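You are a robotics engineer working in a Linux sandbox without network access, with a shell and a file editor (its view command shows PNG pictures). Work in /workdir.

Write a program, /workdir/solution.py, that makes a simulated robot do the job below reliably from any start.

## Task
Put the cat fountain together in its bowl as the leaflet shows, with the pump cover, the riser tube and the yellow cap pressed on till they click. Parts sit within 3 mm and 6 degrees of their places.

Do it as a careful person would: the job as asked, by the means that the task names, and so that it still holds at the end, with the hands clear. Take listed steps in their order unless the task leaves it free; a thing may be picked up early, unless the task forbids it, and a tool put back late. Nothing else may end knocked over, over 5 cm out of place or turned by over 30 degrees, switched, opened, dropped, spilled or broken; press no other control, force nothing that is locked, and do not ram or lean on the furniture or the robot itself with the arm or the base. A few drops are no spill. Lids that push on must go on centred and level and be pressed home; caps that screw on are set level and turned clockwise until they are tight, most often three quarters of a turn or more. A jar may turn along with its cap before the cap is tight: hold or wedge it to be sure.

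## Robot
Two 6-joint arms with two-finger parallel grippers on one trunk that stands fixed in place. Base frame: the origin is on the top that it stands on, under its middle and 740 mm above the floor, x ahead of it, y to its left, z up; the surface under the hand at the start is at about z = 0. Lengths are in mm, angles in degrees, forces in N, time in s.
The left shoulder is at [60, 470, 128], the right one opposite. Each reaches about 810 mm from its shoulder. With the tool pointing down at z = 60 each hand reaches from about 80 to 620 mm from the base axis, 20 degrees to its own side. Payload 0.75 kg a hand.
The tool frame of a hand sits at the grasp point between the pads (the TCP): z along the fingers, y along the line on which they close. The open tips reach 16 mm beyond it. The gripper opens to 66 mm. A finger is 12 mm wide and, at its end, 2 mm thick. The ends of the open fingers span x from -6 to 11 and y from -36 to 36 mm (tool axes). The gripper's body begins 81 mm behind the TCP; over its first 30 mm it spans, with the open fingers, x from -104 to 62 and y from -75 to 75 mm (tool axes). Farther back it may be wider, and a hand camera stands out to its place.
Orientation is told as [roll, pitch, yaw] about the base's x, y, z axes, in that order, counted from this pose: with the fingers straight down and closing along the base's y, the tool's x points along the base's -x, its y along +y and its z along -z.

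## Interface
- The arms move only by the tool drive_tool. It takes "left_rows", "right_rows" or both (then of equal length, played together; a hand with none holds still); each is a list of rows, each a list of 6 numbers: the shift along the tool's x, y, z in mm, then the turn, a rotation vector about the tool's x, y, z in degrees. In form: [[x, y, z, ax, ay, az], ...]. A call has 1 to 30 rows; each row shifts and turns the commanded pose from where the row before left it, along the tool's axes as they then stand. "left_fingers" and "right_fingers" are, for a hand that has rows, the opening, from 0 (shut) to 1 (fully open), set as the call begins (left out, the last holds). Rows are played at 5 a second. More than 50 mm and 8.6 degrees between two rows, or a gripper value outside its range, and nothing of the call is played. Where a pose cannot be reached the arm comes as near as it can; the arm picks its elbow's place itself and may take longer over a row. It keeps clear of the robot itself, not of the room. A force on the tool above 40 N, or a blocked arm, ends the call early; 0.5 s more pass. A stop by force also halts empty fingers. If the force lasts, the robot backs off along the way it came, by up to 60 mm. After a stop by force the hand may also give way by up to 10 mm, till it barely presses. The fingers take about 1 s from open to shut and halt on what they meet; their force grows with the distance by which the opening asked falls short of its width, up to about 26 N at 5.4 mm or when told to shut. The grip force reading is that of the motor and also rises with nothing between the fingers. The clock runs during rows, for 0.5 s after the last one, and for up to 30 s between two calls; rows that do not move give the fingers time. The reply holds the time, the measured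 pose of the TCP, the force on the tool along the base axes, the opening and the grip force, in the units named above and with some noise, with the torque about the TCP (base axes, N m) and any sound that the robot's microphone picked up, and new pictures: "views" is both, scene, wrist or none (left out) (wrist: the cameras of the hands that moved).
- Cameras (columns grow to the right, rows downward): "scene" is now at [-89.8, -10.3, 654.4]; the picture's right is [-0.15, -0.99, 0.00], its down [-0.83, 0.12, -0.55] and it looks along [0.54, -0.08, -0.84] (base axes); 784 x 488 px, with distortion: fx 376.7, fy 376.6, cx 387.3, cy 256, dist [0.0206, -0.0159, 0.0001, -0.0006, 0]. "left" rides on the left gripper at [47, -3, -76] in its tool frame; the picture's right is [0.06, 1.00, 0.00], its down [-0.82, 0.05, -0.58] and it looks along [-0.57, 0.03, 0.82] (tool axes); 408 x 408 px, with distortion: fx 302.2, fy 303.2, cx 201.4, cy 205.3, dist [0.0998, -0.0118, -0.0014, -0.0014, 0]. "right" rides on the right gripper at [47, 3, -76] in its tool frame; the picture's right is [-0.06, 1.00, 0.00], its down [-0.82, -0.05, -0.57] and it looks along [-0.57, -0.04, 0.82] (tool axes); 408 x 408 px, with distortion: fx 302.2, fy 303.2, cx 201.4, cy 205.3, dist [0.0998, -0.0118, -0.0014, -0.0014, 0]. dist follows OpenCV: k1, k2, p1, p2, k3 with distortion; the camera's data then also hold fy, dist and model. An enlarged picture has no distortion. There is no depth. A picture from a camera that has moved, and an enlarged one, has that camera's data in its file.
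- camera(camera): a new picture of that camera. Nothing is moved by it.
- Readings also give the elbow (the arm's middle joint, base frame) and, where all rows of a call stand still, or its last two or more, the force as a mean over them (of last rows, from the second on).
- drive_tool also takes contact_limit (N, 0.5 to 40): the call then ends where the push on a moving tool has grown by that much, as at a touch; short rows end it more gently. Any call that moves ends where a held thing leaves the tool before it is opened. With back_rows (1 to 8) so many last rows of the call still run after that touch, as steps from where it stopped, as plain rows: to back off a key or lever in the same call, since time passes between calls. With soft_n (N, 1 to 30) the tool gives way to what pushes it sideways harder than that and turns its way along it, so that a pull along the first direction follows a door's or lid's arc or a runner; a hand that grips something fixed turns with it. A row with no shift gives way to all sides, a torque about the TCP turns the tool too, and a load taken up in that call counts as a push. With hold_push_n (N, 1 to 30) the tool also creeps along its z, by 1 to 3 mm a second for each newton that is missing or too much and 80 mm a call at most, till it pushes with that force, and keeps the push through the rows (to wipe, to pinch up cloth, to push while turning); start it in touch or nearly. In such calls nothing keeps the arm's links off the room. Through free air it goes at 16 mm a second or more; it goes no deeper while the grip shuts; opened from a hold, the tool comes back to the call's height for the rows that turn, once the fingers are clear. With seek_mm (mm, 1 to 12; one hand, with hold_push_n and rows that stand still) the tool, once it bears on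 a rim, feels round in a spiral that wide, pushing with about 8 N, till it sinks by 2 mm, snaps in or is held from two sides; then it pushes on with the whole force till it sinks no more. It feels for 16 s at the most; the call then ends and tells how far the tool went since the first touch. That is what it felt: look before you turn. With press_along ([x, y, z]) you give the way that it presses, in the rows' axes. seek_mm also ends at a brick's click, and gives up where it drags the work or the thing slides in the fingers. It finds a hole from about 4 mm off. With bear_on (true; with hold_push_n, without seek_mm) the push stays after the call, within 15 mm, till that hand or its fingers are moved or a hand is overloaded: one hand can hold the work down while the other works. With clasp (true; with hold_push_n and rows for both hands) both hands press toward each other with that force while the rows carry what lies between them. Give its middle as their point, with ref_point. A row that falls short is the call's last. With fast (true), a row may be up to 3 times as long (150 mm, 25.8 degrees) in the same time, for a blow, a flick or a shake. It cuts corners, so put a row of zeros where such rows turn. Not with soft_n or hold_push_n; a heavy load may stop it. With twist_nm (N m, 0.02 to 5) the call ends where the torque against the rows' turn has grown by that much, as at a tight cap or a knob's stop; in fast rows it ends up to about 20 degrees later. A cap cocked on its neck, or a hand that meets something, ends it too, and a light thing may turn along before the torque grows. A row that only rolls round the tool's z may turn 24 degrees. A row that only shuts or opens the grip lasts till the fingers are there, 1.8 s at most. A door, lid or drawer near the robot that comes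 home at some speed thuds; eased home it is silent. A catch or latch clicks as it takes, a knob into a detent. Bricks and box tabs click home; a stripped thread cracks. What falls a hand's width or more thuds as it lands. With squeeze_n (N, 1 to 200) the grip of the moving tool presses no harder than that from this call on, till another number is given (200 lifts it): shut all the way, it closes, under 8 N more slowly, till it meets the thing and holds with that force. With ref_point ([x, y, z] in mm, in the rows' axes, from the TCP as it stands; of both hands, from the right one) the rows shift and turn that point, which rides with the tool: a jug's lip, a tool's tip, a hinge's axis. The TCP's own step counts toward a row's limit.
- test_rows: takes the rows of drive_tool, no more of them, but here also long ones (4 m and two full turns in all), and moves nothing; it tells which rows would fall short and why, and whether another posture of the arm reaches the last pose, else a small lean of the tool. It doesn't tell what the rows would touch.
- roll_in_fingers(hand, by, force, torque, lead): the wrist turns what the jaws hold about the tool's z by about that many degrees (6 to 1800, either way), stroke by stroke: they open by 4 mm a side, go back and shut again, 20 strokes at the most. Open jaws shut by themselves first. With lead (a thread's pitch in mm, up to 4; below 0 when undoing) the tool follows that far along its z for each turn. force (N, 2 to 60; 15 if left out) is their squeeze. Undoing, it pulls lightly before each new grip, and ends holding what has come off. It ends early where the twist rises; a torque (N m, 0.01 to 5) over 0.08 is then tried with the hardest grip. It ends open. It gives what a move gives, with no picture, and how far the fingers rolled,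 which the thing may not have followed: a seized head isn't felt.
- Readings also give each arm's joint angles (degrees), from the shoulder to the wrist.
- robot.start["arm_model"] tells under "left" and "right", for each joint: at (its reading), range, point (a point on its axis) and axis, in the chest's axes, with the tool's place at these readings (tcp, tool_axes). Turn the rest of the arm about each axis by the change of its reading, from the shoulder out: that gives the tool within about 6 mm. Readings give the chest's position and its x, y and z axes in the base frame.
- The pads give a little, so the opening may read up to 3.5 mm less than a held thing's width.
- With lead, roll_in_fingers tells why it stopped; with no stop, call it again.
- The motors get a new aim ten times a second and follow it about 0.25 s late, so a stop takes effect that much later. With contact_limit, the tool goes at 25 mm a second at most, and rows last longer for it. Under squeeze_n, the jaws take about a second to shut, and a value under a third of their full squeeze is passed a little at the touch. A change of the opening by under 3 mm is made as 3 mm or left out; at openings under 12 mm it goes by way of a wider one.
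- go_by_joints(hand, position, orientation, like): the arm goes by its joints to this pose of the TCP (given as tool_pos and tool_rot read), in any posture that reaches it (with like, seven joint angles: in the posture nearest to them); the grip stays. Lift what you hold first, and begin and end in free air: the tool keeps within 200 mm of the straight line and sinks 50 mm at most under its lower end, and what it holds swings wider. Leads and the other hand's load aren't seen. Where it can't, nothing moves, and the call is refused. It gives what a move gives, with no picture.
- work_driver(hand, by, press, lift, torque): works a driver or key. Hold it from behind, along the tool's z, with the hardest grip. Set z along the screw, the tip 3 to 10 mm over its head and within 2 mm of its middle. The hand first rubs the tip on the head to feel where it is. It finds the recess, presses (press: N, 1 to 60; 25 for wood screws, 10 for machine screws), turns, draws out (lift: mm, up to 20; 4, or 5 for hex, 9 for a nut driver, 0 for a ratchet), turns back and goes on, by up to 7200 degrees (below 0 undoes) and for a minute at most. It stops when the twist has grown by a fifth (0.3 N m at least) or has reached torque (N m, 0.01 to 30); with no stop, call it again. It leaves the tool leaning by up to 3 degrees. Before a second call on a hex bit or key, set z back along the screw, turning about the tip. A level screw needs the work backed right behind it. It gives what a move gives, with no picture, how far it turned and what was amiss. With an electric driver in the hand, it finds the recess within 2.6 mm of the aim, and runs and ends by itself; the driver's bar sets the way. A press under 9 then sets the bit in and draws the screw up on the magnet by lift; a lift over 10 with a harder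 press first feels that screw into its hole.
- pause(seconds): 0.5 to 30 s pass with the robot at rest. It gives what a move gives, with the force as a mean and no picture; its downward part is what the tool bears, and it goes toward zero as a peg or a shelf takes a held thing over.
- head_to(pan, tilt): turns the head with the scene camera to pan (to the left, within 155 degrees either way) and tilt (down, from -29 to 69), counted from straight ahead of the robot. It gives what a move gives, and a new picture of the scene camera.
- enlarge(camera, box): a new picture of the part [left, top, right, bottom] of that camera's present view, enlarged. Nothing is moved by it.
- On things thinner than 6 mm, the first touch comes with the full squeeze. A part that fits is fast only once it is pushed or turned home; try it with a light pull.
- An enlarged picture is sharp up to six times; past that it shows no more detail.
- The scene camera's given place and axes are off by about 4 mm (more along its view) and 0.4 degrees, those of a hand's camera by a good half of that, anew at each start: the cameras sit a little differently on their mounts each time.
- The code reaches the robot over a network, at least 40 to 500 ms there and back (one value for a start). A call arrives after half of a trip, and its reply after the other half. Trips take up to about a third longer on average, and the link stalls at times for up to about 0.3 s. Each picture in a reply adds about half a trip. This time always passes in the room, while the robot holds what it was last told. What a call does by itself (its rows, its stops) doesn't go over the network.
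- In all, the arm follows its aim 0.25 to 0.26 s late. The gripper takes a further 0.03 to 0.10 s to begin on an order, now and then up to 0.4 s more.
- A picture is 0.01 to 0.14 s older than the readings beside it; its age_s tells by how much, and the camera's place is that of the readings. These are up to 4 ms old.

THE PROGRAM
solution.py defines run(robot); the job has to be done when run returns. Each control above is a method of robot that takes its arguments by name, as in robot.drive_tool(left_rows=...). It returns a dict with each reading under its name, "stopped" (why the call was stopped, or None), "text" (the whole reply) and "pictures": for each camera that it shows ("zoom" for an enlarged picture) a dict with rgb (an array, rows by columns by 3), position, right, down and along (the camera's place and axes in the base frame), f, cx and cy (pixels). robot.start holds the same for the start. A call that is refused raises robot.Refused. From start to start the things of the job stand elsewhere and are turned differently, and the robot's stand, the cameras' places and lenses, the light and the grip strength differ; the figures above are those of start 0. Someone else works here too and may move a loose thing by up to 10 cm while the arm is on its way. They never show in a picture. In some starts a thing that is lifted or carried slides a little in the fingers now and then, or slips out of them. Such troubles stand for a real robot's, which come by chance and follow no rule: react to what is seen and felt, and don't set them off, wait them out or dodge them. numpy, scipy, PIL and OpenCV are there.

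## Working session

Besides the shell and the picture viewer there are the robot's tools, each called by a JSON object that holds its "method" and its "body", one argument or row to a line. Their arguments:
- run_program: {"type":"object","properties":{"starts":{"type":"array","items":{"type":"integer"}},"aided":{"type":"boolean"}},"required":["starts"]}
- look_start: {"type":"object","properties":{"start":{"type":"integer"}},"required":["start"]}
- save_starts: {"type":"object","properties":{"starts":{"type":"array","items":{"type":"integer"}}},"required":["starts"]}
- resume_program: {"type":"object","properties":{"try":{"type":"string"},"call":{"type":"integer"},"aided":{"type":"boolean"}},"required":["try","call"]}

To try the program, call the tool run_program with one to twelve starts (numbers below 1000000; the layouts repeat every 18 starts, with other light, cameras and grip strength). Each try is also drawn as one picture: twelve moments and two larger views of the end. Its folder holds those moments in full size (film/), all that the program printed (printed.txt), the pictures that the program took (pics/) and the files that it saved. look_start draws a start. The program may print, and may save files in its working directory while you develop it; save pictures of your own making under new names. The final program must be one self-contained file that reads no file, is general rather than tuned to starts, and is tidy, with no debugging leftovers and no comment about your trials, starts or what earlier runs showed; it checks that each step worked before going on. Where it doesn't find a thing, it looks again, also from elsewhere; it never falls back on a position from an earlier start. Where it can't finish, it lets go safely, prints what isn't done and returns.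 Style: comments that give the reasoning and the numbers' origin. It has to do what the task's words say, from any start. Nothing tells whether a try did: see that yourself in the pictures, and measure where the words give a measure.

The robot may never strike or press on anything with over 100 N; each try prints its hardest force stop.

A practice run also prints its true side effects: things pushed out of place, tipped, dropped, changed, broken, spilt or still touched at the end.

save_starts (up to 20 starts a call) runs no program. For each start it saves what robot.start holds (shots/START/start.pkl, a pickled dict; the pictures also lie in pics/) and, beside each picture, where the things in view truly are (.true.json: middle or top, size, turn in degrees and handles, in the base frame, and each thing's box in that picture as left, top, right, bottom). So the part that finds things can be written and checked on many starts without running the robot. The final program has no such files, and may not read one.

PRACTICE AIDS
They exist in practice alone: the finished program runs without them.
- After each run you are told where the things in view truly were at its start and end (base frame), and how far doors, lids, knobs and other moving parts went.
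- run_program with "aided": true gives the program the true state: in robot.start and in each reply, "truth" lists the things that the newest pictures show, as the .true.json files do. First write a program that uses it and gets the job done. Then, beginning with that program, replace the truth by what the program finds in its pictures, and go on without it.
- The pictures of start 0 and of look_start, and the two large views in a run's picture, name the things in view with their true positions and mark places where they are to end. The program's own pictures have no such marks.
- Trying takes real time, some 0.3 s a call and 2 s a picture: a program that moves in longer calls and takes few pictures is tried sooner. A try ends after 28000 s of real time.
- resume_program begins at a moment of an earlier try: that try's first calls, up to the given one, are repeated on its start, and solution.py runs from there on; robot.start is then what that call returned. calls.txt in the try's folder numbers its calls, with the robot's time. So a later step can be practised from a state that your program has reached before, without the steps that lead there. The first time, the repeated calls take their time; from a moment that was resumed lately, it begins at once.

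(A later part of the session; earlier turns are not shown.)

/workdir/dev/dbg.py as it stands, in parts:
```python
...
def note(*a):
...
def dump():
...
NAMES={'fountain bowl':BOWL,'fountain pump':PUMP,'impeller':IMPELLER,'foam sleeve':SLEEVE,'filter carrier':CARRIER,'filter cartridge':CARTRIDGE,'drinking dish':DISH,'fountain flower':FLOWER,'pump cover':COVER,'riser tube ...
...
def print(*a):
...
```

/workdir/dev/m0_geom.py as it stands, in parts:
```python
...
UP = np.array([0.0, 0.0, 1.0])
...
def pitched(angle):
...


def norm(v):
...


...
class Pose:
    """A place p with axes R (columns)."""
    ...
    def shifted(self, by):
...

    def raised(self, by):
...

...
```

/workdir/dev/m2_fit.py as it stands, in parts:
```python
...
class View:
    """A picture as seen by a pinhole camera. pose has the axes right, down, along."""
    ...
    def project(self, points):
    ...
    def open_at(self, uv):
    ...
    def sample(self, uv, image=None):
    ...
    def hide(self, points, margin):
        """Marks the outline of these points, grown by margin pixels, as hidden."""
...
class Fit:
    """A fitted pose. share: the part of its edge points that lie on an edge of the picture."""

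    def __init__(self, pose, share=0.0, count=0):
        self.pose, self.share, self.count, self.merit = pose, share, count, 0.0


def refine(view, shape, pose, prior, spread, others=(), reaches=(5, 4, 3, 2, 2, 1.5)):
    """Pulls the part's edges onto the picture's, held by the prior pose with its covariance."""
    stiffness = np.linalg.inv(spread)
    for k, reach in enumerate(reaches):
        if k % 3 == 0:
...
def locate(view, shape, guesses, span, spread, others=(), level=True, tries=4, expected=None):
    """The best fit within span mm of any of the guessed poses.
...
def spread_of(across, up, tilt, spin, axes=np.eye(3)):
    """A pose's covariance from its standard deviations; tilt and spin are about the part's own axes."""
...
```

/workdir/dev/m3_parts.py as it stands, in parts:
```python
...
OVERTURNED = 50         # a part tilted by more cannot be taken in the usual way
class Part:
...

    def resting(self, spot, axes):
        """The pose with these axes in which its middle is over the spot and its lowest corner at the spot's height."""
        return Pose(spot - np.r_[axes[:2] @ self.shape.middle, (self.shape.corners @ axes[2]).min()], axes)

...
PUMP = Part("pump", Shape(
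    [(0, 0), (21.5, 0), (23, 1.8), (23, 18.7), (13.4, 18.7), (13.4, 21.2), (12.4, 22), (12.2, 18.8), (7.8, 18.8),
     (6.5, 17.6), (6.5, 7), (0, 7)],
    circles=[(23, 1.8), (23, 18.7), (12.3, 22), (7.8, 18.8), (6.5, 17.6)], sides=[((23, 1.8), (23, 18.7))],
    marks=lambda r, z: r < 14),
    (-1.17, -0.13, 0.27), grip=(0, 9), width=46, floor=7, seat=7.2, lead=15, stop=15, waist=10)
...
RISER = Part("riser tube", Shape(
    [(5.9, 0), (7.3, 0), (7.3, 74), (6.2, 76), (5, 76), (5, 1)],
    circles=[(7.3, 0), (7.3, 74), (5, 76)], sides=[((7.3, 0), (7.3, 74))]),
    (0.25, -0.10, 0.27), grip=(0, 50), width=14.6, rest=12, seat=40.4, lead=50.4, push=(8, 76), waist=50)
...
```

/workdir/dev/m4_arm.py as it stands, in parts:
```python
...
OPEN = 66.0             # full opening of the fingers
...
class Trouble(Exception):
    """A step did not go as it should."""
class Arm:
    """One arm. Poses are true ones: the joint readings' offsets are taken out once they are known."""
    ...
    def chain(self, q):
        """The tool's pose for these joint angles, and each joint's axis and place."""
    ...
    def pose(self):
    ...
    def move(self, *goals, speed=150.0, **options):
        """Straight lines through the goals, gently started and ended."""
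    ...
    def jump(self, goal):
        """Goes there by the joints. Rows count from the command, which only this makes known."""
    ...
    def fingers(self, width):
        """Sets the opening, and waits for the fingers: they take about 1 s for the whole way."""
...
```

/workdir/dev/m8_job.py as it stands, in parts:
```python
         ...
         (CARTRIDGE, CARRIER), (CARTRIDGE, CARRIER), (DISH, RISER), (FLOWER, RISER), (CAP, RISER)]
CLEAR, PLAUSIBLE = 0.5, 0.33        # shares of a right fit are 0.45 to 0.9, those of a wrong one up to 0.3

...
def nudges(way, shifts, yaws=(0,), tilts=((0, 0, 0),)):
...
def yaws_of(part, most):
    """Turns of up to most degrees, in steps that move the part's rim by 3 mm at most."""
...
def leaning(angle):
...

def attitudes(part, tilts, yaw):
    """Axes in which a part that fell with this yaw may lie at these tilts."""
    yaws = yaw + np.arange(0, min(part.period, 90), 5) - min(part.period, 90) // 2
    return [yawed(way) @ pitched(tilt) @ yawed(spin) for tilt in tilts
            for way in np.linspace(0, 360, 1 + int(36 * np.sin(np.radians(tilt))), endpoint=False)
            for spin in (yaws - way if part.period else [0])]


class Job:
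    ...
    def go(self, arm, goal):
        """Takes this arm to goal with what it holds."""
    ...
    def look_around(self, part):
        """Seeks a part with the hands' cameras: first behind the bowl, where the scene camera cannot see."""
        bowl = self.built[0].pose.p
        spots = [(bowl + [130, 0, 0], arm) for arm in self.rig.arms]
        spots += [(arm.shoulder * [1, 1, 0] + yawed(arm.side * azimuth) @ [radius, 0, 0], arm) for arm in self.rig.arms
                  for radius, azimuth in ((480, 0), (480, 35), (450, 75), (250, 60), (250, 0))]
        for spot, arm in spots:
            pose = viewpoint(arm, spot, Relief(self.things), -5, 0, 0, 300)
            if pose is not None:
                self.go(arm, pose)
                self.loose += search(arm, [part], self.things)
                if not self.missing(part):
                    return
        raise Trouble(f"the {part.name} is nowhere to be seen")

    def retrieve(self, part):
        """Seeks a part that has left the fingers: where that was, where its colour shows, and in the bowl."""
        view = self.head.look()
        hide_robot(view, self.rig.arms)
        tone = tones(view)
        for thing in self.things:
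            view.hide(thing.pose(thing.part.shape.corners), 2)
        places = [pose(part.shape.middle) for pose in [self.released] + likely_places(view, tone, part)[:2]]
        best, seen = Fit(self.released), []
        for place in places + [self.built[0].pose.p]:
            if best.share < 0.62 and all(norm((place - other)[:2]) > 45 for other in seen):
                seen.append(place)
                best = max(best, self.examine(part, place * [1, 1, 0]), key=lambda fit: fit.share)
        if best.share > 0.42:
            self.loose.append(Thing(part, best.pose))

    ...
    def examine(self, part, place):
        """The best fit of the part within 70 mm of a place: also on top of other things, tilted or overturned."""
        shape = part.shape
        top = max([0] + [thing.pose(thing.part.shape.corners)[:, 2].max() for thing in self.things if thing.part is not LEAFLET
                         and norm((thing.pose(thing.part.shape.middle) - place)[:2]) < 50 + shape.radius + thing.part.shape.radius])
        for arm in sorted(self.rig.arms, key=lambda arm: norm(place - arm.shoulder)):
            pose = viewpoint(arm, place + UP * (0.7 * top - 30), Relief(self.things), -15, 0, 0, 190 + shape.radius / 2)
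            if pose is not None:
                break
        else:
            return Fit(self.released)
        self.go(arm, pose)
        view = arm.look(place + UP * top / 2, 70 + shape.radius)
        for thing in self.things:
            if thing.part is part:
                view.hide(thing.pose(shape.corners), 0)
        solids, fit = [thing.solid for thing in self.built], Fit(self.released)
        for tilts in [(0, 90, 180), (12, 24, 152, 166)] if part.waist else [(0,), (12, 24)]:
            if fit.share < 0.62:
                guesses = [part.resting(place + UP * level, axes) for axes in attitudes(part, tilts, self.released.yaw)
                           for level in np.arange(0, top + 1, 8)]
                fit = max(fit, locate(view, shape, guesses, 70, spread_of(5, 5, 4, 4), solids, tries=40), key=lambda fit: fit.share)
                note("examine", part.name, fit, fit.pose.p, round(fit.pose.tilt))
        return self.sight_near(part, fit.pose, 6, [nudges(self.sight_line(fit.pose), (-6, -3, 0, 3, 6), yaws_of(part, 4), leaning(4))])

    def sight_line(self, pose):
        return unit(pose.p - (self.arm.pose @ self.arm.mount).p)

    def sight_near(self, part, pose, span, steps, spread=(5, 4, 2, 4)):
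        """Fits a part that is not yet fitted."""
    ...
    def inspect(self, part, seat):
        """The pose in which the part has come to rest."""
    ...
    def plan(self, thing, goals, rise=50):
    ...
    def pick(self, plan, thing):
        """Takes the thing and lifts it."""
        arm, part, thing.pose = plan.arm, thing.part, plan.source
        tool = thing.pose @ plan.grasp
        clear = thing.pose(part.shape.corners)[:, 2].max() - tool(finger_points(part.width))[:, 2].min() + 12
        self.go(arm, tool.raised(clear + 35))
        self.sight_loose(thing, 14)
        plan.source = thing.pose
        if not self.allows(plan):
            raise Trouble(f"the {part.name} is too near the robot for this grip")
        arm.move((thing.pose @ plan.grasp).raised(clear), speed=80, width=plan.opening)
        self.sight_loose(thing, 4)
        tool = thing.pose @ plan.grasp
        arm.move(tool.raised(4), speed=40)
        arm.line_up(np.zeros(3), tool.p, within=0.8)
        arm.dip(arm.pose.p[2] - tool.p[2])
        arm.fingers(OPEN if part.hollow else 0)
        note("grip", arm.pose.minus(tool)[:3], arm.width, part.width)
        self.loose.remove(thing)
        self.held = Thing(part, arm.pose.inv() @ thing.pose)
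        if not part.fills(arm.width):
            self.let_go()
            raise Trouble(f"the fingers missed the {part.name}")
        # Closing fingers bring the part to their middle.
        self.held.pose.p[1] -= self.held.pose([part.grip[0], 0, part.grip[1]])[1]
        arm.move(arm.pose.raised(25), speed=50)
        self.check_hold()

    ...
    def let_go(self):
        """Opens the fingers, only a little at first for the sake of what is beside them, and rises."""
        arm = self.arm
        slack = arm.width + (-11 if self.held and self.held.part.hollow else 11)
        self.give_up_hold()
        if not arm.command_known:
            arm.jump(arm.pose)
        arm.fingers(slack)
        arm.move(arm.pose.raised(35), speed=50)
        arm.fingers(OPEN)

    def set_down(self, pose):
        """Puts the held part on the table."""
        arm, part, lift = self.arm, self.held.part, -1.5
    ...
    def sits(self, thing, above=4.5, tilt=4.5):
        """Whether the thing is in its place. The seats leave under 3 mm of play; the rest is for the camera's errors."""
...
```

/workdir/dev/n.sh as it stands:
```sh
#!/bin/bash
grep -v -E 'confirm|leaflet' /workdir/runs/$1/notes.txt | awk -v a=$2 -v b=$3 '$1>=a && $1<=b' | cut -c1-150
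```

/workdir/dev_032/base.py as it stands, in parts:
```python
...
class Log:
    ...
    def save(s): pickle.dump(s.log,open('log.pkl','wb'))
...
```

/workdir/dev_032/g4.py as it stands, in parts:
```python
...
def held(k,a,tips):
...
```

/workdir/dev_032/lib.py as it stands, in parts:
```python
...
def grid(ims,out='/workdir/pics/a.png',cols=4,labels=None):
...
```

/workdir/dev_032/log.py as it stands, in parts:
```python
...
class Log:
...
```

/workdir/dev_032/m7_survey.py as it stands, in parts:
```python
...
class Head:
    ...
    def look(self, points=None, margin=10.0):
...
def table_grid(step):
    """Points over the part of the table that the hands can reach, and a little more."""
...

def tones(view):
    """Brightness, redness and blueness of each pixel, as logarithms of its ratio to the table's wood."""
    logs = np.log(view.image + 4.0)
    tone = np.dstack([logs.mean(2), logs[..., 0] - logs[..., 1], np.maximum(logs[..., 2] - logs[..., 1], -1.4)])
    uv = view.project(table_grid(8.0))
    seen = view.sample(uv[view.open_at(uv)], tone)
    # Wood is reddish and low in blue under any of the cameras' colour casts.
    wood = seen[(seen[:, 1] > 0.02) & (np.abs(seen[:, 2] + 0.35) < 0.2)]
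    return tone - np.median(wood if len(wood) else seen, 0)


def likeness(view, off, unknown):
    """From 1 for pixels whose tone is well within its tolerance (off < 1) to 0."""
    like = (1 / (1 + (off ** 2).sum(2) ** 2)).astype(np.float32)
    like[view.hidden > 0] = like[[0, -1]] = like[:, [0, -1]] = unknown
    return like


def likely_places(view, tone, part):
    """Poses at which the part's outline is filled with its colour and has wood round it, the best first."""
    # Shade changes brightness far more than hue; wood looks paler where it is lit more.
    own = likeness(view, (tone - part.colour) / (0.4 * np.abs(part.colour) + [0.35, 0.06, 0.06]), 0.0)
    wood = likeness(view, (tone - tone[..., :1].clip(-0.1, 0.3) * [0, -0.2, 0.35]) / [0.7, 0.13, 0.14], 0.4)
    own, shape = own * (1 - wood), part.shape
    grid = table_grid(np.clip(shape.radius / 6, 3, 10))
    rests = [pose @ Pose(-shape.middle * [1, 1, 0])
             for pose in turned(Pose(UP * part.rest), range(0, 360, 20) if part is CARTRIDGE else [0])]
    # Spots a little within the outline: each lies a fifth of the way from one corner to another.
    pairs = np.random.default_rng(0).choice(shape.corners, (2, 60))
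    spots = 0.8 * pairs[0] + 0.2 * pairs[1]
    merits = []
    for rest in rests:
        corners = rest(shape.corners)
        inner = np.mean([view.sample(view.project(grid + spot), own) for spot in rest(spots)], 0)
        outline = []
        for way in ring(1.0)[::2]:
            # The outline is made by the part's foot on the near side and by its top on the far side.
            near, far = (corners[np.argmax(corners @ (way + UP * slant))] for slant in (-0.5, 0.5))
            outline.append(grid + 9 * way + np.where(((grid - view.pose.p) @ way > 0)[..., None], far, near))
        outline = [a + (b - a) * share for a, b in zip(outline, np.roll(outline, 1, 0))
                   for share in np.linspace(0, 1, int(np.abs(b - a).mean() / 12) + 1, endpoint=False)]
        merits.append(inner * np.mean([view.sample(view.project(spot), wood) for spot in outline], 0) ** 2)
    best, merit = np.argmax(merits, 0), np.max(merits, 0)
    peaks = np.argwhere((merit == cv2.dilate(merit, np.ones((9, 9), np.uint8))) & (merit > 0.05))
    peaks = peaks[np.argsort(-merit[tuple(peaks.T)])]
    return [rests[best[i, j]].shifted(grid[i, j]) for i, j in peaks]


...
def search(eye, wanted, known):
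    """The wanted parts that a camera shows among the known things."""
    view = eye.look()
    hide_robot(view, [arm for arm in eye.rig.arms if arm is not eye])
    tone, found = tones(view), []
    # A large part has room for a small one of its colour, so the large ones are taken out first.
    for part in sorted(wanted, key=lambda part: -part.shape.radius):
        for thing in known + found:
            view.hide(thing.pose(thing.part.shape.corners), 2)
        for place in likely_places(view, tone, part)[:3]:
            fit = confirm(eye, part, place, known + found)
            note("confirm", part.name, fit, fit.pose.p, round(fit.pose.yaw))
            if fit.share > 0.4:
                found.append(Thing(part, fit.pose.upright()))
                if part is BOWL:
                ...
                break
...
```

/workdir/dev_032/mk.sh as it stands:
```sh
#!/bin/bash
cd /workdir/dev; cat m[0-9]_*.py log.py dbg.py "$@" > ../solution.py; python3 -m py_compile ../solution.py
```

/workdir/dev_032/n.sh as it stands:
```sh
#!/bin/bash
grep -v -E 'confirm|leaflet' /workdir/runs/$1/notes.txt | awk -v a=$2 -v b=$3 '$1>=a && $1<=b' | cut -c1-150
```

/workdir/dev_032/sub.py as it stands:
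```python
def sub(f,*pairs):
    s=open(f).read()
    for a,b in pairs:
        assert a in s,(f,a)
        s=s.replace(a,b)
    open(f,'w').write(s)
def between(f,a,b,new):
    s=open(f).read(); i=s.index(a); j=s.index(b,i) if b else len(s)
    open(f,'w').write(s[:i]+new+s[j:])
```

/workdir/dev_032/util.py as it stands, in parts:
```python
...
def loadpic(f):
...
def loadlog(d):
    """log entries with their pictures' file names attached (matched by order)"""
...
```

```bash
cd /workdir/dev; cat > /tmp/p.py <<'EOF'
from sub import *
sub('m3_parts.py',
("""    circles=[(7.3, 0), (7.3, 74), (5, 76)], sides=[((7.3, 0), (7.3, 74))]),""",
"""    circles=[(7.3, 0), (5.9, 0), (7.3, 74), (5, 76)], sides=[((7.3, 0), (7.3, 74)), ((7.3, 74), (6.2, 76))],
    marks=lambda r, z: np.abs(z - 38) > 35.5),"""),
("""    def resting(self, spot, axes):""","""    def upended(self, pose):
        return pose @ Pose(UP * self.shape.height, pitched(180))

    def resting(self, spot, axes):"""))
f='m8_job.py'
sub(f,
("""        for tilts in [(0, 90, 180), (12, 24, 152, 166)] if part.waist else [(0,), (12, 24)]:
""","""        for tilts in falls(part):
"""),
("""def attitudes(part""","""def falls(part):
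    \"\"\"The tilts at which a fallen part may lie: flat on the table, or else propped on something.\"\"\"
    if part is RISER:
        return [(0, 90), (50, 70, 110, 130)]
    return [(0, 90, 180), (12, 24, 152, 166)] if part.waist else [(0,), (12, 24)]


def attitudes(part"""),
("""        return self.sight_near(part, fit.pose, 6, [nudges(self.sight_line(fit.pose), (-6, -3, 0, 3, 6), yaws_of(part, 4), leaning(4))])
""","""        steps = [nudges(self.sight_line(fit.pose), (-6, -3, 0, 3, 6), yaws_of(part, 4), leaning(4))]
        fits = [self.sight_near(part, fit.pose, 6, steps)]
        if part is RISER and fit.pose.tilt > 30:
            # Only a chamfer tells its top from its foot.
            fits.append(self.sight_near(part, part.upended(fits[0].pose), 6, steps))
        return max(fits, key=lambda fit: fit.share)
"""),
("""            arm.jump(arm.pose)
            thing.pose = self.inspect(part, thing.pose)

""","""            arm.jump(arm.pose)
            thing.pose = self.inspect(part, thing.pose)
        if part is RISER and self.sits(thing) and not self.clicked:
            # Upside down it goes on just as well, but has no catch.
            thing.pose = part.upended(thing.pose)

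"""))
EOF
PYTHONPATH=. python3 /tmp/p.py
cat > e30.py <<'EOF'
# fault injection: drops each part once
import random,traceback
_follow=Arm.follow; DROPS={}; RND=random.Random()
TN={v:k for k,v in NAMES.items()}
def tell(job,part):
    T=job.rig.robot.camera(camera='scene').get('truth',[])+job.rig.robot.camera(camera=job.arm.hand).get('truth',[])
    return sorted({(*t['centre'],t['tilt'],t['yaw']) for t in T if t['name']==TN[part]})
def follow(s,path,**kw):
    job=JOB[0]; k=len(job.built)-1
    if job.held and k in DROPS:
        C=[f.name for f in traceback.extract_stack()]; mode=DROPS[k]
        if mode=='lift' and 'pick' in C or mode!='lift' and 'travel' in C and 'insert' in C and norm((s.chain(path[-1])[0].p-s.pose.p)[:2])>50:
            P=np.array([(s.chain(q+s.offsets)[0]@job.held.pose).p[:2] for q in path]); d=np.linalg.norm(P-P[-1],axis=1)
            cut=len(path) if mode=='lift' else int(np.argmin(abs(d-(RND.uniform(0,90) if mode=='over' else RND.uniform(90,max(d[0],100))))))+1
            del DROPS[k]; part=job.held.part
            _follow(s,path[:cut]); at=(s.pose@job.held.pose)(part.shape.middle)
            s.fingers(s.width+(-12 if part.hollow else 12)); s.fingers(OPEN if part.hollow else 0); s.command_known=False
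            print('DROP',part.name,mode,at.round(),round(norm((at-job.built[0].pose.p)[:2])),'->',tell(job,part))
            raise Trouble('injected')
    return _follow(s,path,**kw)
Arm.follow=follow
_run=run
def run(robot):
    RND.seed(SEED+int(1000*robot.start['left_tool_pos'][0]))
    for k in WHICH: DROPS[k]=RND.choice(MODES)
    robot=ROBOT[0]=Log(robot)
    try: _run(robot)
    finally: robot.save(); dump()
EOF
echo "SEED=1; WHICH=range(11); MODES=['lift','carry','carry']" > /tmp/cfg.py; ./mk.sh e30.py /tmp/cfg.py
```

```text
(no output)
```

{"method": "run_program", "body": {
  "starts": [1,2,4],
  "aided": true
}}

```text
start 1: the program ran to its end; ended at 544 s after 280 calls; force stops 0; side effects: none; picture: runs/038_start1/film.png
truly, at the start (base frame, mm): fountain bowl middle [331.0, -12.0, 36.0], turned -88.0 degrees; fountain pump middle [64.0, -137.0, 11.0], turned -38.0 degrees; impeller middle [195.0, 31.0, 11.0], turned -134.0 degrees; foam sleeve middle [2.0, 129.0, 13.0], turned -44.0 degrees; filter carrier middle [365.0, 180.0, 11.0], turned 86.0 degrees; filter cartridge middle [440.0, -404.0, 10.0], turned -58.0 degrees; filter cartridge middle [370.0, 385.0, 10.0], turned -73.0 degrees; drinking dish middle [365.0, -205.0, 11.0], turned -90.0 degrees; fountain flower middle [83.0, -333.0, 9.0], turned 150.0 degrees; pump cover middle [194.0, -211.0, 12.0], turned 69.0 degrees; riser tube middle [220.0, 264.0, 50.0], turned -80.0 degrees; bubbler cap middle [275.0, 443.0, 8.0], turned 27.0 degrees; drying holder middle [224.0, 238.0, 14.0], turned -80.0 degrees; leaflet middle [626.0, -78.0, 133.0], turned -91.0 degrees
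truly, at the end (base frame, mm): fountain bowl middle [331.0, -12.0, 36.0], turned -88.0 degrees; fountain pump middle [124.0, -254.0, 23.0], turned -15.0 degrees; impeller middle [195.0, 31.0, 11.0], turned -134.0 degrees; foam sleeve middle [2.0, 129.0, 13.0], turned -44.0 degrees; filter carrier middle [365.0, 180.0, 11.0], turned 86.0 degrees; filter cartridge middle [440.0, -404.0, 10.0], turned -58.0 degrees; filter cartridge middle [370.0, 385.0, 10.0], turned -73.0 degrees; drinking dish middle [365.0, -205.0, 11.0], turned -90.0 degrees; fountain flower middle [83.0, -333.0, 9.0], turned 150.0 degrees; pump cover middle [194.0, -211.0, 12.0], turned 69.0 degrees; riser tube middle [220.0, 264.0, 50.0], turned -80.0 degrees; bubbler cap middle [275.0, 443.0, 8.0], turned 27.0 degrees; drying holder middle [224.0, 238.0, 14.0], turned -80.0 degrees
60 DROP pump carry [ 136. -125.   58.] 223 -> [(130.0, -122.0, 11.0, 0, -59.0)]
60 Trouble: injected
120 Trouble: the pump is not where it was
159 Trouble: the fingers missed the pump
185 Trouble: the pump is not where it was
219 Trouble: the fingers missed the pump
255 Trouble: the fingers missed the pump
279 Trouble: the pump is not where it was
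280 Not fitted: pump, impeller, pump cover, foam sleeve, riser tube, filter carrier, filter cartridge, filter cartridge, drinking dish, flower, yellow cap

start 2: the program ran to its end; ended at 474 s after 281 calls; force stops 0; side effects: none; picture: runs/038_start2/film.png
truly, at the start (base frame, mm): fountain bowl middle [236.0, -47.0, 36.0], turned -101.0 degrees; fountain pump middle [84.0, -200.0, 11.0], turned 50.0 degrees; impeller middle [381.0, -60.0, 11.0], turned 6.0 degrees; foam sleeve middle [35.0, 212.0, 13.0], turned -106.0 degrees; filter carrier middle [320.0, 158.0, 11.0], turned 175.0 degrees; filter cartridge middle [320.0, -517.0, 10.0], turned -121.0 degrees; filter cartridge middle [459.0, 356.0, 10.0], turned -48.0 degrees; drinking dish middle [269.0, -252.0, 11.0], turned -90.0 degrees; fountain flower middle [137.0, -306.0, 9.0], turned 175.0 degrees; pump cover middle [25.0, -287.0, 12.0], turned 172.0 degrees; riser tube middle [174.0, 176.0, 50.0], turned -80.0 degrees; bubbler cap middle [162.0, 294.0, 8.0], turned 108.0 degrees; leaflet middle [556.0, -117.0, 133.0], turned -93.0 degrees; drying holder middle [179.0, 150.0, 14.0], turned -80.0 degrees
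truly, at the end (base frame, mm): fountain bowl middle [236.0, -47.0, 36.0], turned -101.0 degrees; fountain pump middle [118.0, -208.0, 11.0], turned 34.0 degrees; impeller middle [381.0, -60.0, 11.0], turned 6.0 degrees; foam sleeve middle [35.0, 212.0, 13.0], turned -106.0 degrees; filter carrier middle [320.0, 158.0, 11.0], turned 175.0 degrees; filter cartridge middle [320.0, -517.0, 10.0], turned -121.0 degrees; filter cartridge middle [459.0, 356.0, 10.0], turned -48.0 degrees; drinking dish middle [269.0, -252.0, 11.0], turned -90.0 degrees; fountain flower middle [137.0, -306.0, 9.0], turned 175.0 degrees; pump cover middle [25.0, -287.0, 12.0], turned 172.0 degrees; riser tube middle [174.0, 176.0, 50.0], turned -80.0 degrees; bubbler cap middle [162.0, 294.0, 8.0], turned 108.0 degrees; drying holder middle [179.0, 150.0, 14.0], turned -80.0 degrees
64 DROP pump carry [ 155. -108.   97.] 102 -> [(64.0, -161.0, 11.0, 0, 32.0)]
64 Trouble: injected
98 Trouble: the pump is not where it was
140 Trouble: the fingers missed the pump
166 Trouble: the pump is not where it was
192 Trouble: the pump is not where it was
236 Trouble: the fingers missed the pump
279 Trouble: the fingers missed the pump
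281 Not fitted: pump, impeller, pump cover, foam sleeve, riser tube, filter carrier, filter cartridge, filter cartridge, drinking dish, flower, yellow cap

start 4: the program ran to its end; ended at 606 s after 320 calls; force stops 0; side effects: none; picture: runs/038_start4/film.png
truly, at the start (base frame, mm): fountain bowl middle [285.0, -48.0, 36.0], turned -90.0 degrees; fountain pump middle [81.0, -298.0, 11.0], turned -144.0 degrees; impeller middle [71.0, 165.0, 11.0], turned 42.0 degrees; foam sleeve middle [144.0, -178.0, 13.0], turned 16.0 degrees; filter carrier middle [354.0, 179.0, 11.0], turned 69.0 degrees; filter cartridge middle [242.0, -419.0, 10.0], turned -177.0 degrees; filter cartridge middle [320.0, 401.0, 10.0], turned 104.0 degrees; drinking dish middle [289.0, -272.0, 11.0], turned -87.0 degrees; fountain flower middle [387.0, -411.0, 9.0], turned -105.0 degrees; pump cover middle [23.0, -203.0, 12.0], turned -160.0 degrees; riser tube middle [165.0, 296.0, 50.0], turned -92.0 degrees; bubbler cap middle [95.0, 278.0, 8.0], turned -151.0 degrees; leaflet middle [578.0, -1.0, 133.0], turned -90.0 degrees; drying holder middle [164.0, 270.0, 14.0], turned -92.0 degrees
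truly, at the end (base frame, mm): fountain bowl middle [285.0, -47.0, 36.0], turned -90.0 degrees; fountain pump middle [118.0, -215.0, 23.0], turned 15.0 degrees; impeller middle [71.0, 165.0, 11.0], turned 42.0 degrees; foam sleeve middle [160.0, -136.0, 13.0], turned 25.0 degrees; filter carrier middle [354.0, 179.0, 11.0], turned 69.0 degrees; filter cartridge middle [242.0, -419.0, 10.0], turned -177.0 degrees; filter cartridge middle [320.0, 401.0, 10.0], turned 104.0 degrees; drinking dish middle [289.0, -272.0, 11.0], turned -87.0 degrees; fountain flower middle [387.0, -411.0, 9.0], turned -105.0 degrees; pump cover middle [23.0, -203.0, 12.0], turned -160.0 degrees; riser tube middle [165.0, 296.0, 50.0], turned -92.0 degrees; bubbler cap middle [95.0, 278.0, 8.0], turned -151.0 degrees; drying holder middle [164.0, 270.0, 14.0], turned -92.0 degrees
61 DROP pump carry [ 129. -207.   56.] 226 -> [(144.0, -201.0, 11.0, 0, 151.0)]
61 Trouble: injected
113 Trouble: the pump is not where it was
153 Trouble: the fingers missed the pump
197 Trouble: the fingers missed the pump
230 Trouble: the fingers missed the pump
274 Trouble: the fingers missed the pump
318 Trouble: the fingers missed the pump
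320 Not fitted: pump, impeller, pump cover, foam sleeve, riser tube, filter carrier, filter cartridge, filter cartridge, drinking dish, flower, yellow cap
```

```bash
cd /workdir/dev; ./n.sh 038_start1 60 160; echo; ./n.sh 038_start2 64 100; ./n.sh 038_start4 61 115
```

```text
60 >>> DROP pump carry [ 136. -125.   58.] 223 -> [(130.0, -122.0, 11.0, 0, -59.0)]
60 >>> Trouble: injected
66 rim 0.85/166 d[ 0.3 0.2 -0. -0. 0. -0. ]
67 rim 0.93/278 d[-0.2 -0.2 0. -0. 0. 0. ]
83 examine pump 0.78/113 d[0. 0. 0. 0. 0. 0.] [ 128. -125. 20.4] 176
84 examine pump 0.81/249 d[ 0.2 1.3 -0.9 -3.5 0.8 0.1]
85 TURN right 26 135 90 [ 122.8 -249.4 23. ]
89 pick pump 1.00/30 d[-0.7 -0.7 -0. 0. 0. 0. ]
92 pick pump 0.76/155 d[ 0.1 -0.1 0.3 0.1 -0. 0. ]
100 grip [-1.3 1. -0. ] 44.6 46
102 hold pump 0.79/97 d[ 1.7 -0.4 -1. 0.2 1.6 0. ]
107 hold pump 0.75/93 d[ 0.1 0.7 -0.5 0.3 -0.1 0.2]
117 TURN right 2 90 90 [ 129.5 -154.5 23. ]
120 pick pump 0.25/288 d[ 2.3 2.5 -0.6 0. -0. -0.4]
120 >>> Trouble: the pump is not where it was
122 rim 0.88/164 d[ 0.2 0.1 0. 0. 0. -0. ]
123 rim 0.93/278 d[-0.2 -0.1 0. -0. 0. -0. ]
139 examine pump 0.82/88 d[0. 0. 0. 0. 0. 0.] [ 120.2 -266.1 21.1] 90
140 examine pump 0.53/200 d[-0.2 -0.2 1.1 0.2 -0.1 -0.5]
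143 examine pump 0.90/68 d[0. 0. 0. 0. 0. 0.] [328.4 -14.9 19.7] 178
144 examine pump 0.86/165 d[ 0.2 0.6 -3.5 -4.1 2.4 -0.1]
144 TURN right 29 179 177 [ 119.8 -160.6 22.7]
147 pick pump 0.77/150 d[-0. -0.4 2.7 1.5 -1.2 -0. ]
149 pick pump 0.81/168 d[ 0.1 0.3 -1.7 1. -0.8 -0. ]
156 grip [0.8 1.2 7.4] 60.8 46
159 >>> Trouble: the fingers missed the pump

64 >>> DROP pump carry [ 155. -108.   97.] 102 -> [(64.0, -161.0, 11.0, 0, 32.0)]
64 >>> Trouble: injected
70 rim 0.87/164 d[ 0.3 0.2 -0. -0. 0. 0. ]
71 rim 0.91/274 d[-0.3 -0.2 -0. 0. -0. -0. ]
88 examine pump 0.47/58 d[0. 0. 0. 0. 0. 0.] [234.4 -43.7 19.5] 178
88 examine pump 0.52/69 d[0. 0. 0. 0. 0. 0.] [234. -50.1 26.5] 163
89 examine pump 0.42/192 d[ 0.3 0.9 -1.4 0.2 -2.1 0.5]
92 examine pump 0.78/114 d[0. 0. 0. 0. 0. 0.] [ 64.2 -160.8 20. ] 177
93 examine pump 0.76/247 d[ 0.1 1.2 -0.9 -2.8 1. -0. ]
94 TURN right 27 135 90 [ 350.6 -382.8 23. ]
98 pick pump 0.00/0 d[0. 0. 0. 0. 0. 0.]
98 >>> Trouble: the pump is not where it was
61 >>> DROP pump carry [ 129. -207.   56.] 226 -> [(144.0, -201.0, 11.0, 0, 151.0)]
61 >>> Trouble: injected
67 rim 0.89/164 d[ 0.1 0.3 -0. 0. 0. 0. ]
68 rim 0.94/276 d[-0.1 -0.3 0. 0. 0. -0. ]
84 examine pump 0.79/108 d[0. 0. 0. 0. 0. 0.] [ 147.9 -200.4 19.3] 180
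85 examine pump 0.79/255 d[-0.1 0.2 -0. -0.1 -0. -0. ]
85 TURN left 34 135 90 [ 117.2 -209.4 23. ]
90 pick pump 0.86/56 d[ 0.5 -2.2 1.4 -0.5 0. -0. ]
92 pick pump 0.59/200 d[-0.2 -0.6 -0. 0.2 0.3 -0. ]
95 grip [ 4. -1.5 2.8] 44.5 46
97 hold pump 0.56/107 d[ 0.3 0.1 1. -1.6 -0.6 0. ]
102 hold pump 0.63/105 d[ 0.8 1. -0.4 -0.1 -0. 0. ]
106 TURN right 2 90 90 [ 114.5 -210.5 23. ]
113 pick pump 0.22/293 d[ 1.6 3. -0.8 -0.3 -0.1 -0.7]
113 >>> Trouble: the pump is not where it was
115 rim 0.91/164 d[ 0.1 0.3 -0. 0. 0. 0. ]
```

```bash
cd /workdir/dev; cat rp.py lib.py util.py; python3 f.py 038_start1:83,84,89,92,140,143,144 038_start2:88,89,98; ls ../runs/038_start1/pics | head -5; python3 -c "
import pickle
L=pickle.load(open('/workdir/runs/038_start1/log.pkl','rb')); print(L[84][2]['truth'][0])"
```

```text
# replays the measurements of runs with the present code: rp.py [-k kind,part] run...
from lib import *
import lib,sys,re,time
ALL=[BOWL,PUMP,IMPELLER,COVER,SLEEVE,RISER,CARRIER,CARTRIDGE,DISH,FLOWER,CAP]; BY={p.name:p for p in ALL}
def cases(run):
    log=loadlog(run); V,cal=pickle.load(open('/workdir/runs/'+run+'/views.pkl','rb')); rig=rig_of(log,cal)
    D={}
    for l in open('/workdir/runs/'+run+'/notes.txt'):
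        m=re.match(r'(\d+) (\w+) .*?\d\.\d\d/\d+ d\[(.*?)\]',l)
        if m: D[int(m[1]),m[2]]=np.array(m[3].split(),float)
    prev=None
    for n,kind,name,cp,cR,fp,fR,share,built in V:
        if kind not in ('pick','hold','sight','inspect'): continue
        j=n
        while 'left_tool_pos' not in log[j][2]: j-=1
        arm=[a for a in rig.arms if a.hand==log[n][1]['camera']][0]; arm.take(dict(log[j][2],pictures={}))
        d=D[n,kind]; fit=Pose(fp,fR); ref=Pose(fp-d[:3],turn(-d[3:])@fR)
        def look(points=None,margin=0,arm=arm,n=n,cp=cp,cR=cR):
            v=arm.view(loadpic(log[n][2]['pictures']['zoom']['file'])); v.pose=Pose(cp,cR); return v
        arm.look=look
        job=Job.__new__(Job); job.rig=rig; job.arm=arm; job.built=[Thing(BY[a],Pose(p,R)) for a,p,R in built]; job.loose=[]
        yield n,kind,BY[name],job,ref,fit,share,(kind=='pick' and prev!='pick')
        prev=kind
def redo(kind,part,job,ref,first):
    out=[]; lib.note=lambda *a:out.extend(x for x in a if isinstance(x,Fit))
    try:
        if kind=='pick': job.loose=[Thing(part,ref)]; job.sight_loose(job.loose[0],14 if first else 4)
        elif kind=='hold': job.held=Thing(part,job.arm.pose.inv()@ref); job.check_hold()
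        elif kind=='inspect': job.inspect(part,ref)
        else:
            t=job.last(part); t.pose=ref
            job.sight_frame(t) if part in (BOWL,DISH) else job.sight_under(t)
    except Trouble: pass
    return out[0]
if __name__=='__main__':
    S={}; args=sys.argv[1:]; only=args.pop(0)[1:].split(',') if args[0][0]=='-' else None
    for run in args:
        for n,kind,part,job,ref,old,share,first in cases(run):
            if only and not any(o in part.name for o in only): continue
            f=redo(kind,part,job,ref,first); S.setdefault((part.name,kind),[]).append((share,f.share))
            if norm(f.pose(part.shape.middle)-old(part.shape.middle))>1.5 or norm(f.pose.minus(old)[3:])>2.5 or f.share<0.42:
                print(run,n,kind,part.name,'%.2f'%share,old.minus(ref).round(1),'-> %.2f'%f.share,f.pose.minus(ref).round(1))
    for k,v in sorted(S.items()):
        v=np.array(v); print(*k,len(v),np.percentile(v[:,0],[10,50]).round(2),np.percentile(v[:,1],[10,50]).round(2),end=' | ')
import glob
for _f in sorted(glob.glob('/workdir/dev/m[0-9]_*.py')): exec(compile(open(_f).read(),_f,'exec'))
from util import *
def overlay(view,items,size=408,crop=True,gamma=False):
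    """items: (shape,pose[,others])"""
    P=[view.project(it[1](visible_edges(view,it[0],it[1],it[2] if len(it)>2 else (),6*1.0)[0])) for it in items]
    al=np.concatenate(P)
    lo,hi=(np.maximum(al.min(0)-20,0),np.minimum(al.max(0)+20,view.size)) if crop and len(al) else (np.zeros(2),view.size)
    k=size/(hi-lo).max(); im=view.rgb.copy()
    if gamma: im=(255*(im/255.)**.6).astype(np.uint8)
    im[view.hidden>0]=im[view.hidden>0]*0.7+[0,0,60]
    im=cv2.warpAffine(im,np.array([[k,0,-k*lo[0]],[0,k,-k*lo[1]]]),(size,size),flags=cv2.INTER_CUBIC)
    for uv,c in zip(P,[(255,0,0),(0,255,0),(255,0,255),(0,0,255)]*5):
        for u in (uv-lo)*k: cv2.circle(im,tuple(np.round(u*16).astype(int)),16,c,-1,cv2.LINE_AA,4)
    return im
def grid(ims,out='/workdir/pics/a.png',cols=4,labels=None):
    h=max(i.shape[0] for i in ims); w=max(i.shape[1] for i in ims); W=np.zeros((h*((len(ims)+cols-1)//cols),w*min(cols,len(ims)),3),np.uint8)
    for n,i in enumerate(ims):
        i=np.ascontiguousarray(i)
        if labels: cv2.putText(i,str(labels[n]),(3,14),0,0.45,(255,255,255),3); cv2.putText(i,str(labels[n]),(3,14),0,0.45,(200,0,0),1)
        W[(n//cols)*h:(n//cols)*h+i.shape[0],(n%cols)*w:(n%cols)*w+i.shape[1]]=i
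    Image.fromarray(W).save(out)
class FakeRobot:
    def __init__(s,start): s.start=start
def rig_of(log,cal=None):
    st=dict(log[0][2]); st['pictures']={c:loadpic(p['file']) for c,p in st['pictures'].items()}
    rig=Rig(FakeRobot(st))
    for n,kw,r in log[1:]:
        if 'left_tool_pos' in r and any(h in r['pictures'] for h in ('left','right')):
            for a in rig.arms: a.take(r)
    if cal is not None:
        for a,(o,m) in zip(rig.arms,cal): a.offsets=np.array(o); a.mount_error=np.array(m); a.calibrated=True
    return rig
CAL0=[([-1.67,-0.1,-0.01,2.22,2.31,-0.69],[-0.3,-0.7,-0.18,-0.49,-0.25,0.01]),([-0.71,-0.12,-0.01,2.42,0.11,-3.13],[-0.48,-0.75,-0.6,-0.01,0.14,0.04])]
import glob,json,os,pickle,numpy as np
from PIL import Image
np.set_printoptions(suppress=True,precision=2,linewidth=200)
def loadpic(f):
    p=json.load(open(f[:-4]+'.json')); p['rgb']=np.array(Image.open(f).convert('RGB')); return p
def rundir(n): return glob.glob(f'/workdir/runs/{n:03d}_*')[0]
def pic(n,k,cam='*'): return loadpic(glob.glob(rundir(n)+f'/pics/{k:03d}_{cam}.png')[0])
def truth(s): 
    return json.load(open(f'/workdir/shots/{s%18}/pics/000_scene.true.json'))['things']
def loadlog(d):
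    """log entries with their pictures' file names attached (matched by order)"""
    if not d.startswith('/'): d='/workdir/runs/'+d
    log=pickle.load(open(d+'/log.pkl','rb'))
    files={}
    for f in sorted(glob.glob(d+'/pics/*.png'),key=lambda f:int(os.path.basename(f).split('_')[0])): files.setdefault(os.path.basename(f)[:-4].split('_')[1],[]).append(f)
    for n,kw,r in log:
        for c,P in r.get('pictures',{}).items():
            P['file']=files[c].pop(0) if files.get(c) else None
    return log
000_left.json
000_left.png
000_right.json
000_right.png
000_scene.json
{'name': 'fountain bowl', 'centre': [331.0, -12.0, 36.0], 'size': [172.0, 172.0, 72.0], 'yaw': -88.0, 'tilt': 0, 'foot_top_z': [0.0, 72.0]}
```

View /workdir/pics/a.png

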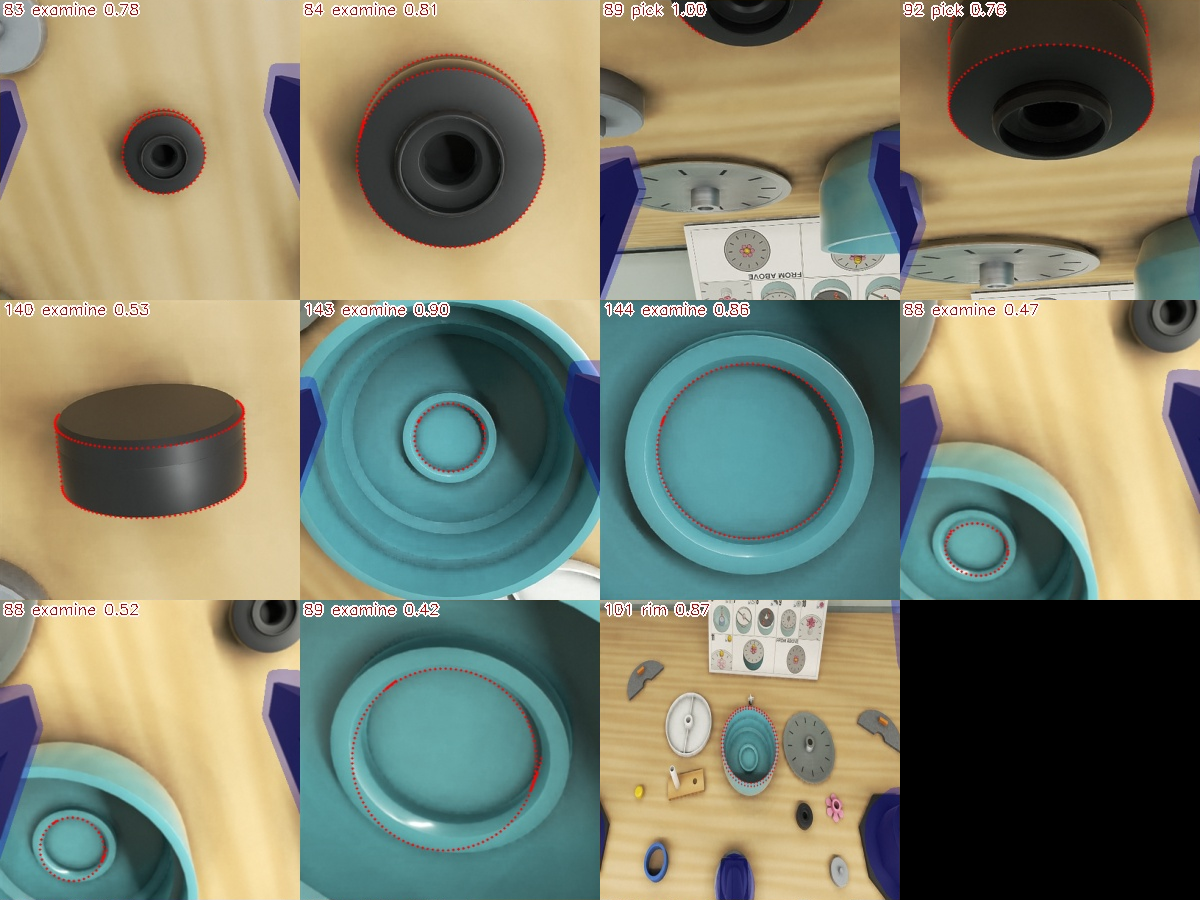

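```bash
cd /workdir/dev; cat > /tmp/p.py <<'EOF'
from sub import *
sub('m3_parts.py',("circles=[(23, 1.8), (23, 18.7), (12.3, 22)","circles=[(21.5, 0), (23, 1.8), (23, 18.7), (12.3, 22)"))
sub('m2_fit.py',
('''    """A fitted pose. share: the part of its edge points that lie on an edge of the picture."""

    def __init__(self, pose, share=0.0, count=0):
        self.pose, self.share, self.count, self.merit = pose, share, count, 0.0
''','''    """A fitted pose. share: the part of its edge points that lie on an edge of the picture."""

    def __init__(self, pose, share=0.0, count=0):
        self.pose, self.share, self.count, self.merit = pose, share, count, 0.0

    @property
    def evidence(self):
        """For comparing poses that show different edges: a bare outline fits as well as all of them, but tells less."""
        return (self.share - 0.4) * self.count
'''))
between('m7_survey.py','def tones(view)','def likeness(','''def tones(view):
    """Brightness, redness and blueness of each pixel, as logarithms."""
    logs = np.log(view.image + 4.0)
    return np.dstack([logs.mean(2), logs[..., 0] - logs[..., 1], np.maximum(logs[..., 2] - logs[..., 1], -1.4)])


def wood_tone(view):
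    """The table's tone. The parts' colours count from it, which takes out the light and the camera's cast."""
    uv = view.project(table_grid(8.0))
    seen = view.sample(uv[view.open_at(uv)], tones(view))
    # Wood is reddish and low in blue under any of the cameras' colour casts.
    wood = seen[(seen[:, 1] > 0.02) & (np.abs(seen[:, 2] + 0.35) < 0.2)]
    return np.median(wood if len(wood) else seen, 0)


def off_colour(tone, part):
    """How far tones lie from the part's, in tolerances. Shade changes brightness far more than hue."""
    return (tone - part.colour) / (0.4 * np.abs(part.colour) + [0.35, 0.06, 0.06])


def blur_others(view, part, wood):
    """Blurs away the edges that are not near the part's colour."""
    own = (np.linalg.norm(off_colour(tones(view) - wood, part) * [0.6, 1, 1], axis=2) < 1.2).astype(np.uint8)
    own = cv2.dilate(cv2.erode(own, np.ones((3, 3), np.uint8)), np.ones((19, 19), np.uint8))
    keep = cv2.GaussianBlur(own.astype(np.float32), (0, 0), 3)[..., None]
    view.image = keep * view.image + (1 - keep) * cv2.GaussianBlur(view.image, (0, 0), 8)


''')
sub('m7_survey.py',
("""    # Shade changes brightness far more than hue; wood looks paler where it is lit more.
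    own = likeness(view, (tone - part.colour) / (0.4 * np.abs(part.colour) + [0.35, 0.06, 0.06]), 0.0)
""","""    own = likeness(view, off_colour(tone, part), 0.0)
    # Wood looks paler where it is lit more.
"""),
("tone, found = tones(view), []","tone, found = tones(view) - wood_tone(view), []"))
f='m8_job.py'
sub(f,("        tone = tones(view)\n","        tone = tones(view) - wood_tone(view)\n"))
between(f,'def falls(','def attitudes(','''def falls(part):
    """Groups of tilts at which a fallen part may lie: first those on a flat top, then those propped on something."""
    if part is RISER:
        return [(0,), (90,)], [(50, 70, 110, 130)]
    if part.waist:
        return [(0,), (90,), (180,)], [(12, 24), (152, 166), (40, 60, 120, 140)]
    return [(0,)], [(12, 24), (36, 48)]


''')
between(f,'        self.go(arm, pose)\n        view = arm.look(place','    def sight_line(','''        self.go(arm, pose)
        view = arm.look(place + UP * top / 2, 70 + shape.radius)
        blur_others(view, part, wood_tone(arm.look()))
        for thing in self.things:
            if thing.part is part:
                view.hide(thing.pose(shape.corners), 0)
        solids, best = [thing.solid for thing in self.built], Fit(self.released)
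        for groups in falls(part):
            for tilts in groups if best.share < FOUND else ():
                guesses = [part.resting(place + UP * level, axes) for axes in attitudes(part, tilts, self.released.yaw)
                           for level in np.arange(0, top + 1, 8)]
                rough = locate(view, shape, guesses, 70, spread_of(5, 5, 4, 4), solids, tries=30)
                note("rough", part.name, rough, rough.pose.p, round(rough.pose.tilt))
                # Only a chamfer tells a lying riser's top from its foot.
                poses = [rough.pose, part.upended(rough.pose)] if part is RISER and any(tilts) else [rough.pose]
                for pose in poses if rough.share > PLAUSIBLE else ():
                    steps = [nudges(self.sight_line(pose), (-6, -3, 0, 3, 6), yaws_of(part, 4), leaning(4))]
                    best = max(best, self.sight_near(part, pose, 6, steps), key=lambda fit: fit.evidence)
        return best

''')
sub(f,("CLEAR, PLAUSIBLE = 0.5, 0.33        # shares","FOUND, CLEAR, PLAUSIBLE = 0.62, 0.5, 0.33       # shares"),
("if best.share < 0.62 and all","if best.share < FOUND and all"),
("place * [1, 1, 0]), key=lambda fit: fit.share)","place * [1, 1, 0]), key=lambda fit: fit.evidence)"),
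("""        self.go(arm, tool.raised(clear + 35))
""","""        # Straight above an overturned part the steeply leaning hand would not see it, so it comes along its fingers.
        back = tool.R[:, 2] / min(tool.R[2, 2], -0.6) if thing.pose.tilt > OVERTURNED else UP
        self.go(arm, tool.shifted(back * (clear + 35)))
"""),
("arm.move((thing.pose @ plan.grasp).raised(clear), speed=80","arm.move((thing.pose @ plan.grasp).shifted(back * clear), speed=80"))
EOF
PYTHONPATH=. python3 /tmp/p.py; ./mk.sh e30.py /tmp/cfg.py
cat > x1.py <<'EOF'
from lib import *
import sys
ims=[]
for run,calls in (('038_start1',(83,139,143)),('038_start2',(88,92))):
    log=loadlog(run); V,cal=pickle.load(open('/workdir/runs/'+run+'/views.pkl','rb'))
    for n in calls:
        v=[x for x in V if x[0]==n][0]; view=View(loadpic(log[n][2]['pictures']['zoom']['file'])); view.pose=Pose(v[3],v[4])
        cam=log[n][1]['camera']; P=[r['pictures'][cam] for _,_,r in log[:n] if cam in r.get('pictures',{})][2]
        wood=wood_tone(View(loadpic(P['file'])))
        blur_others(view,PUMP,wood); ims.append(cv2.resize(view.image.astype(np.uint8),(250,250)))
grid(ims,cols=5)
EOF
python3 x1.py
```

```text
(no output)
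```

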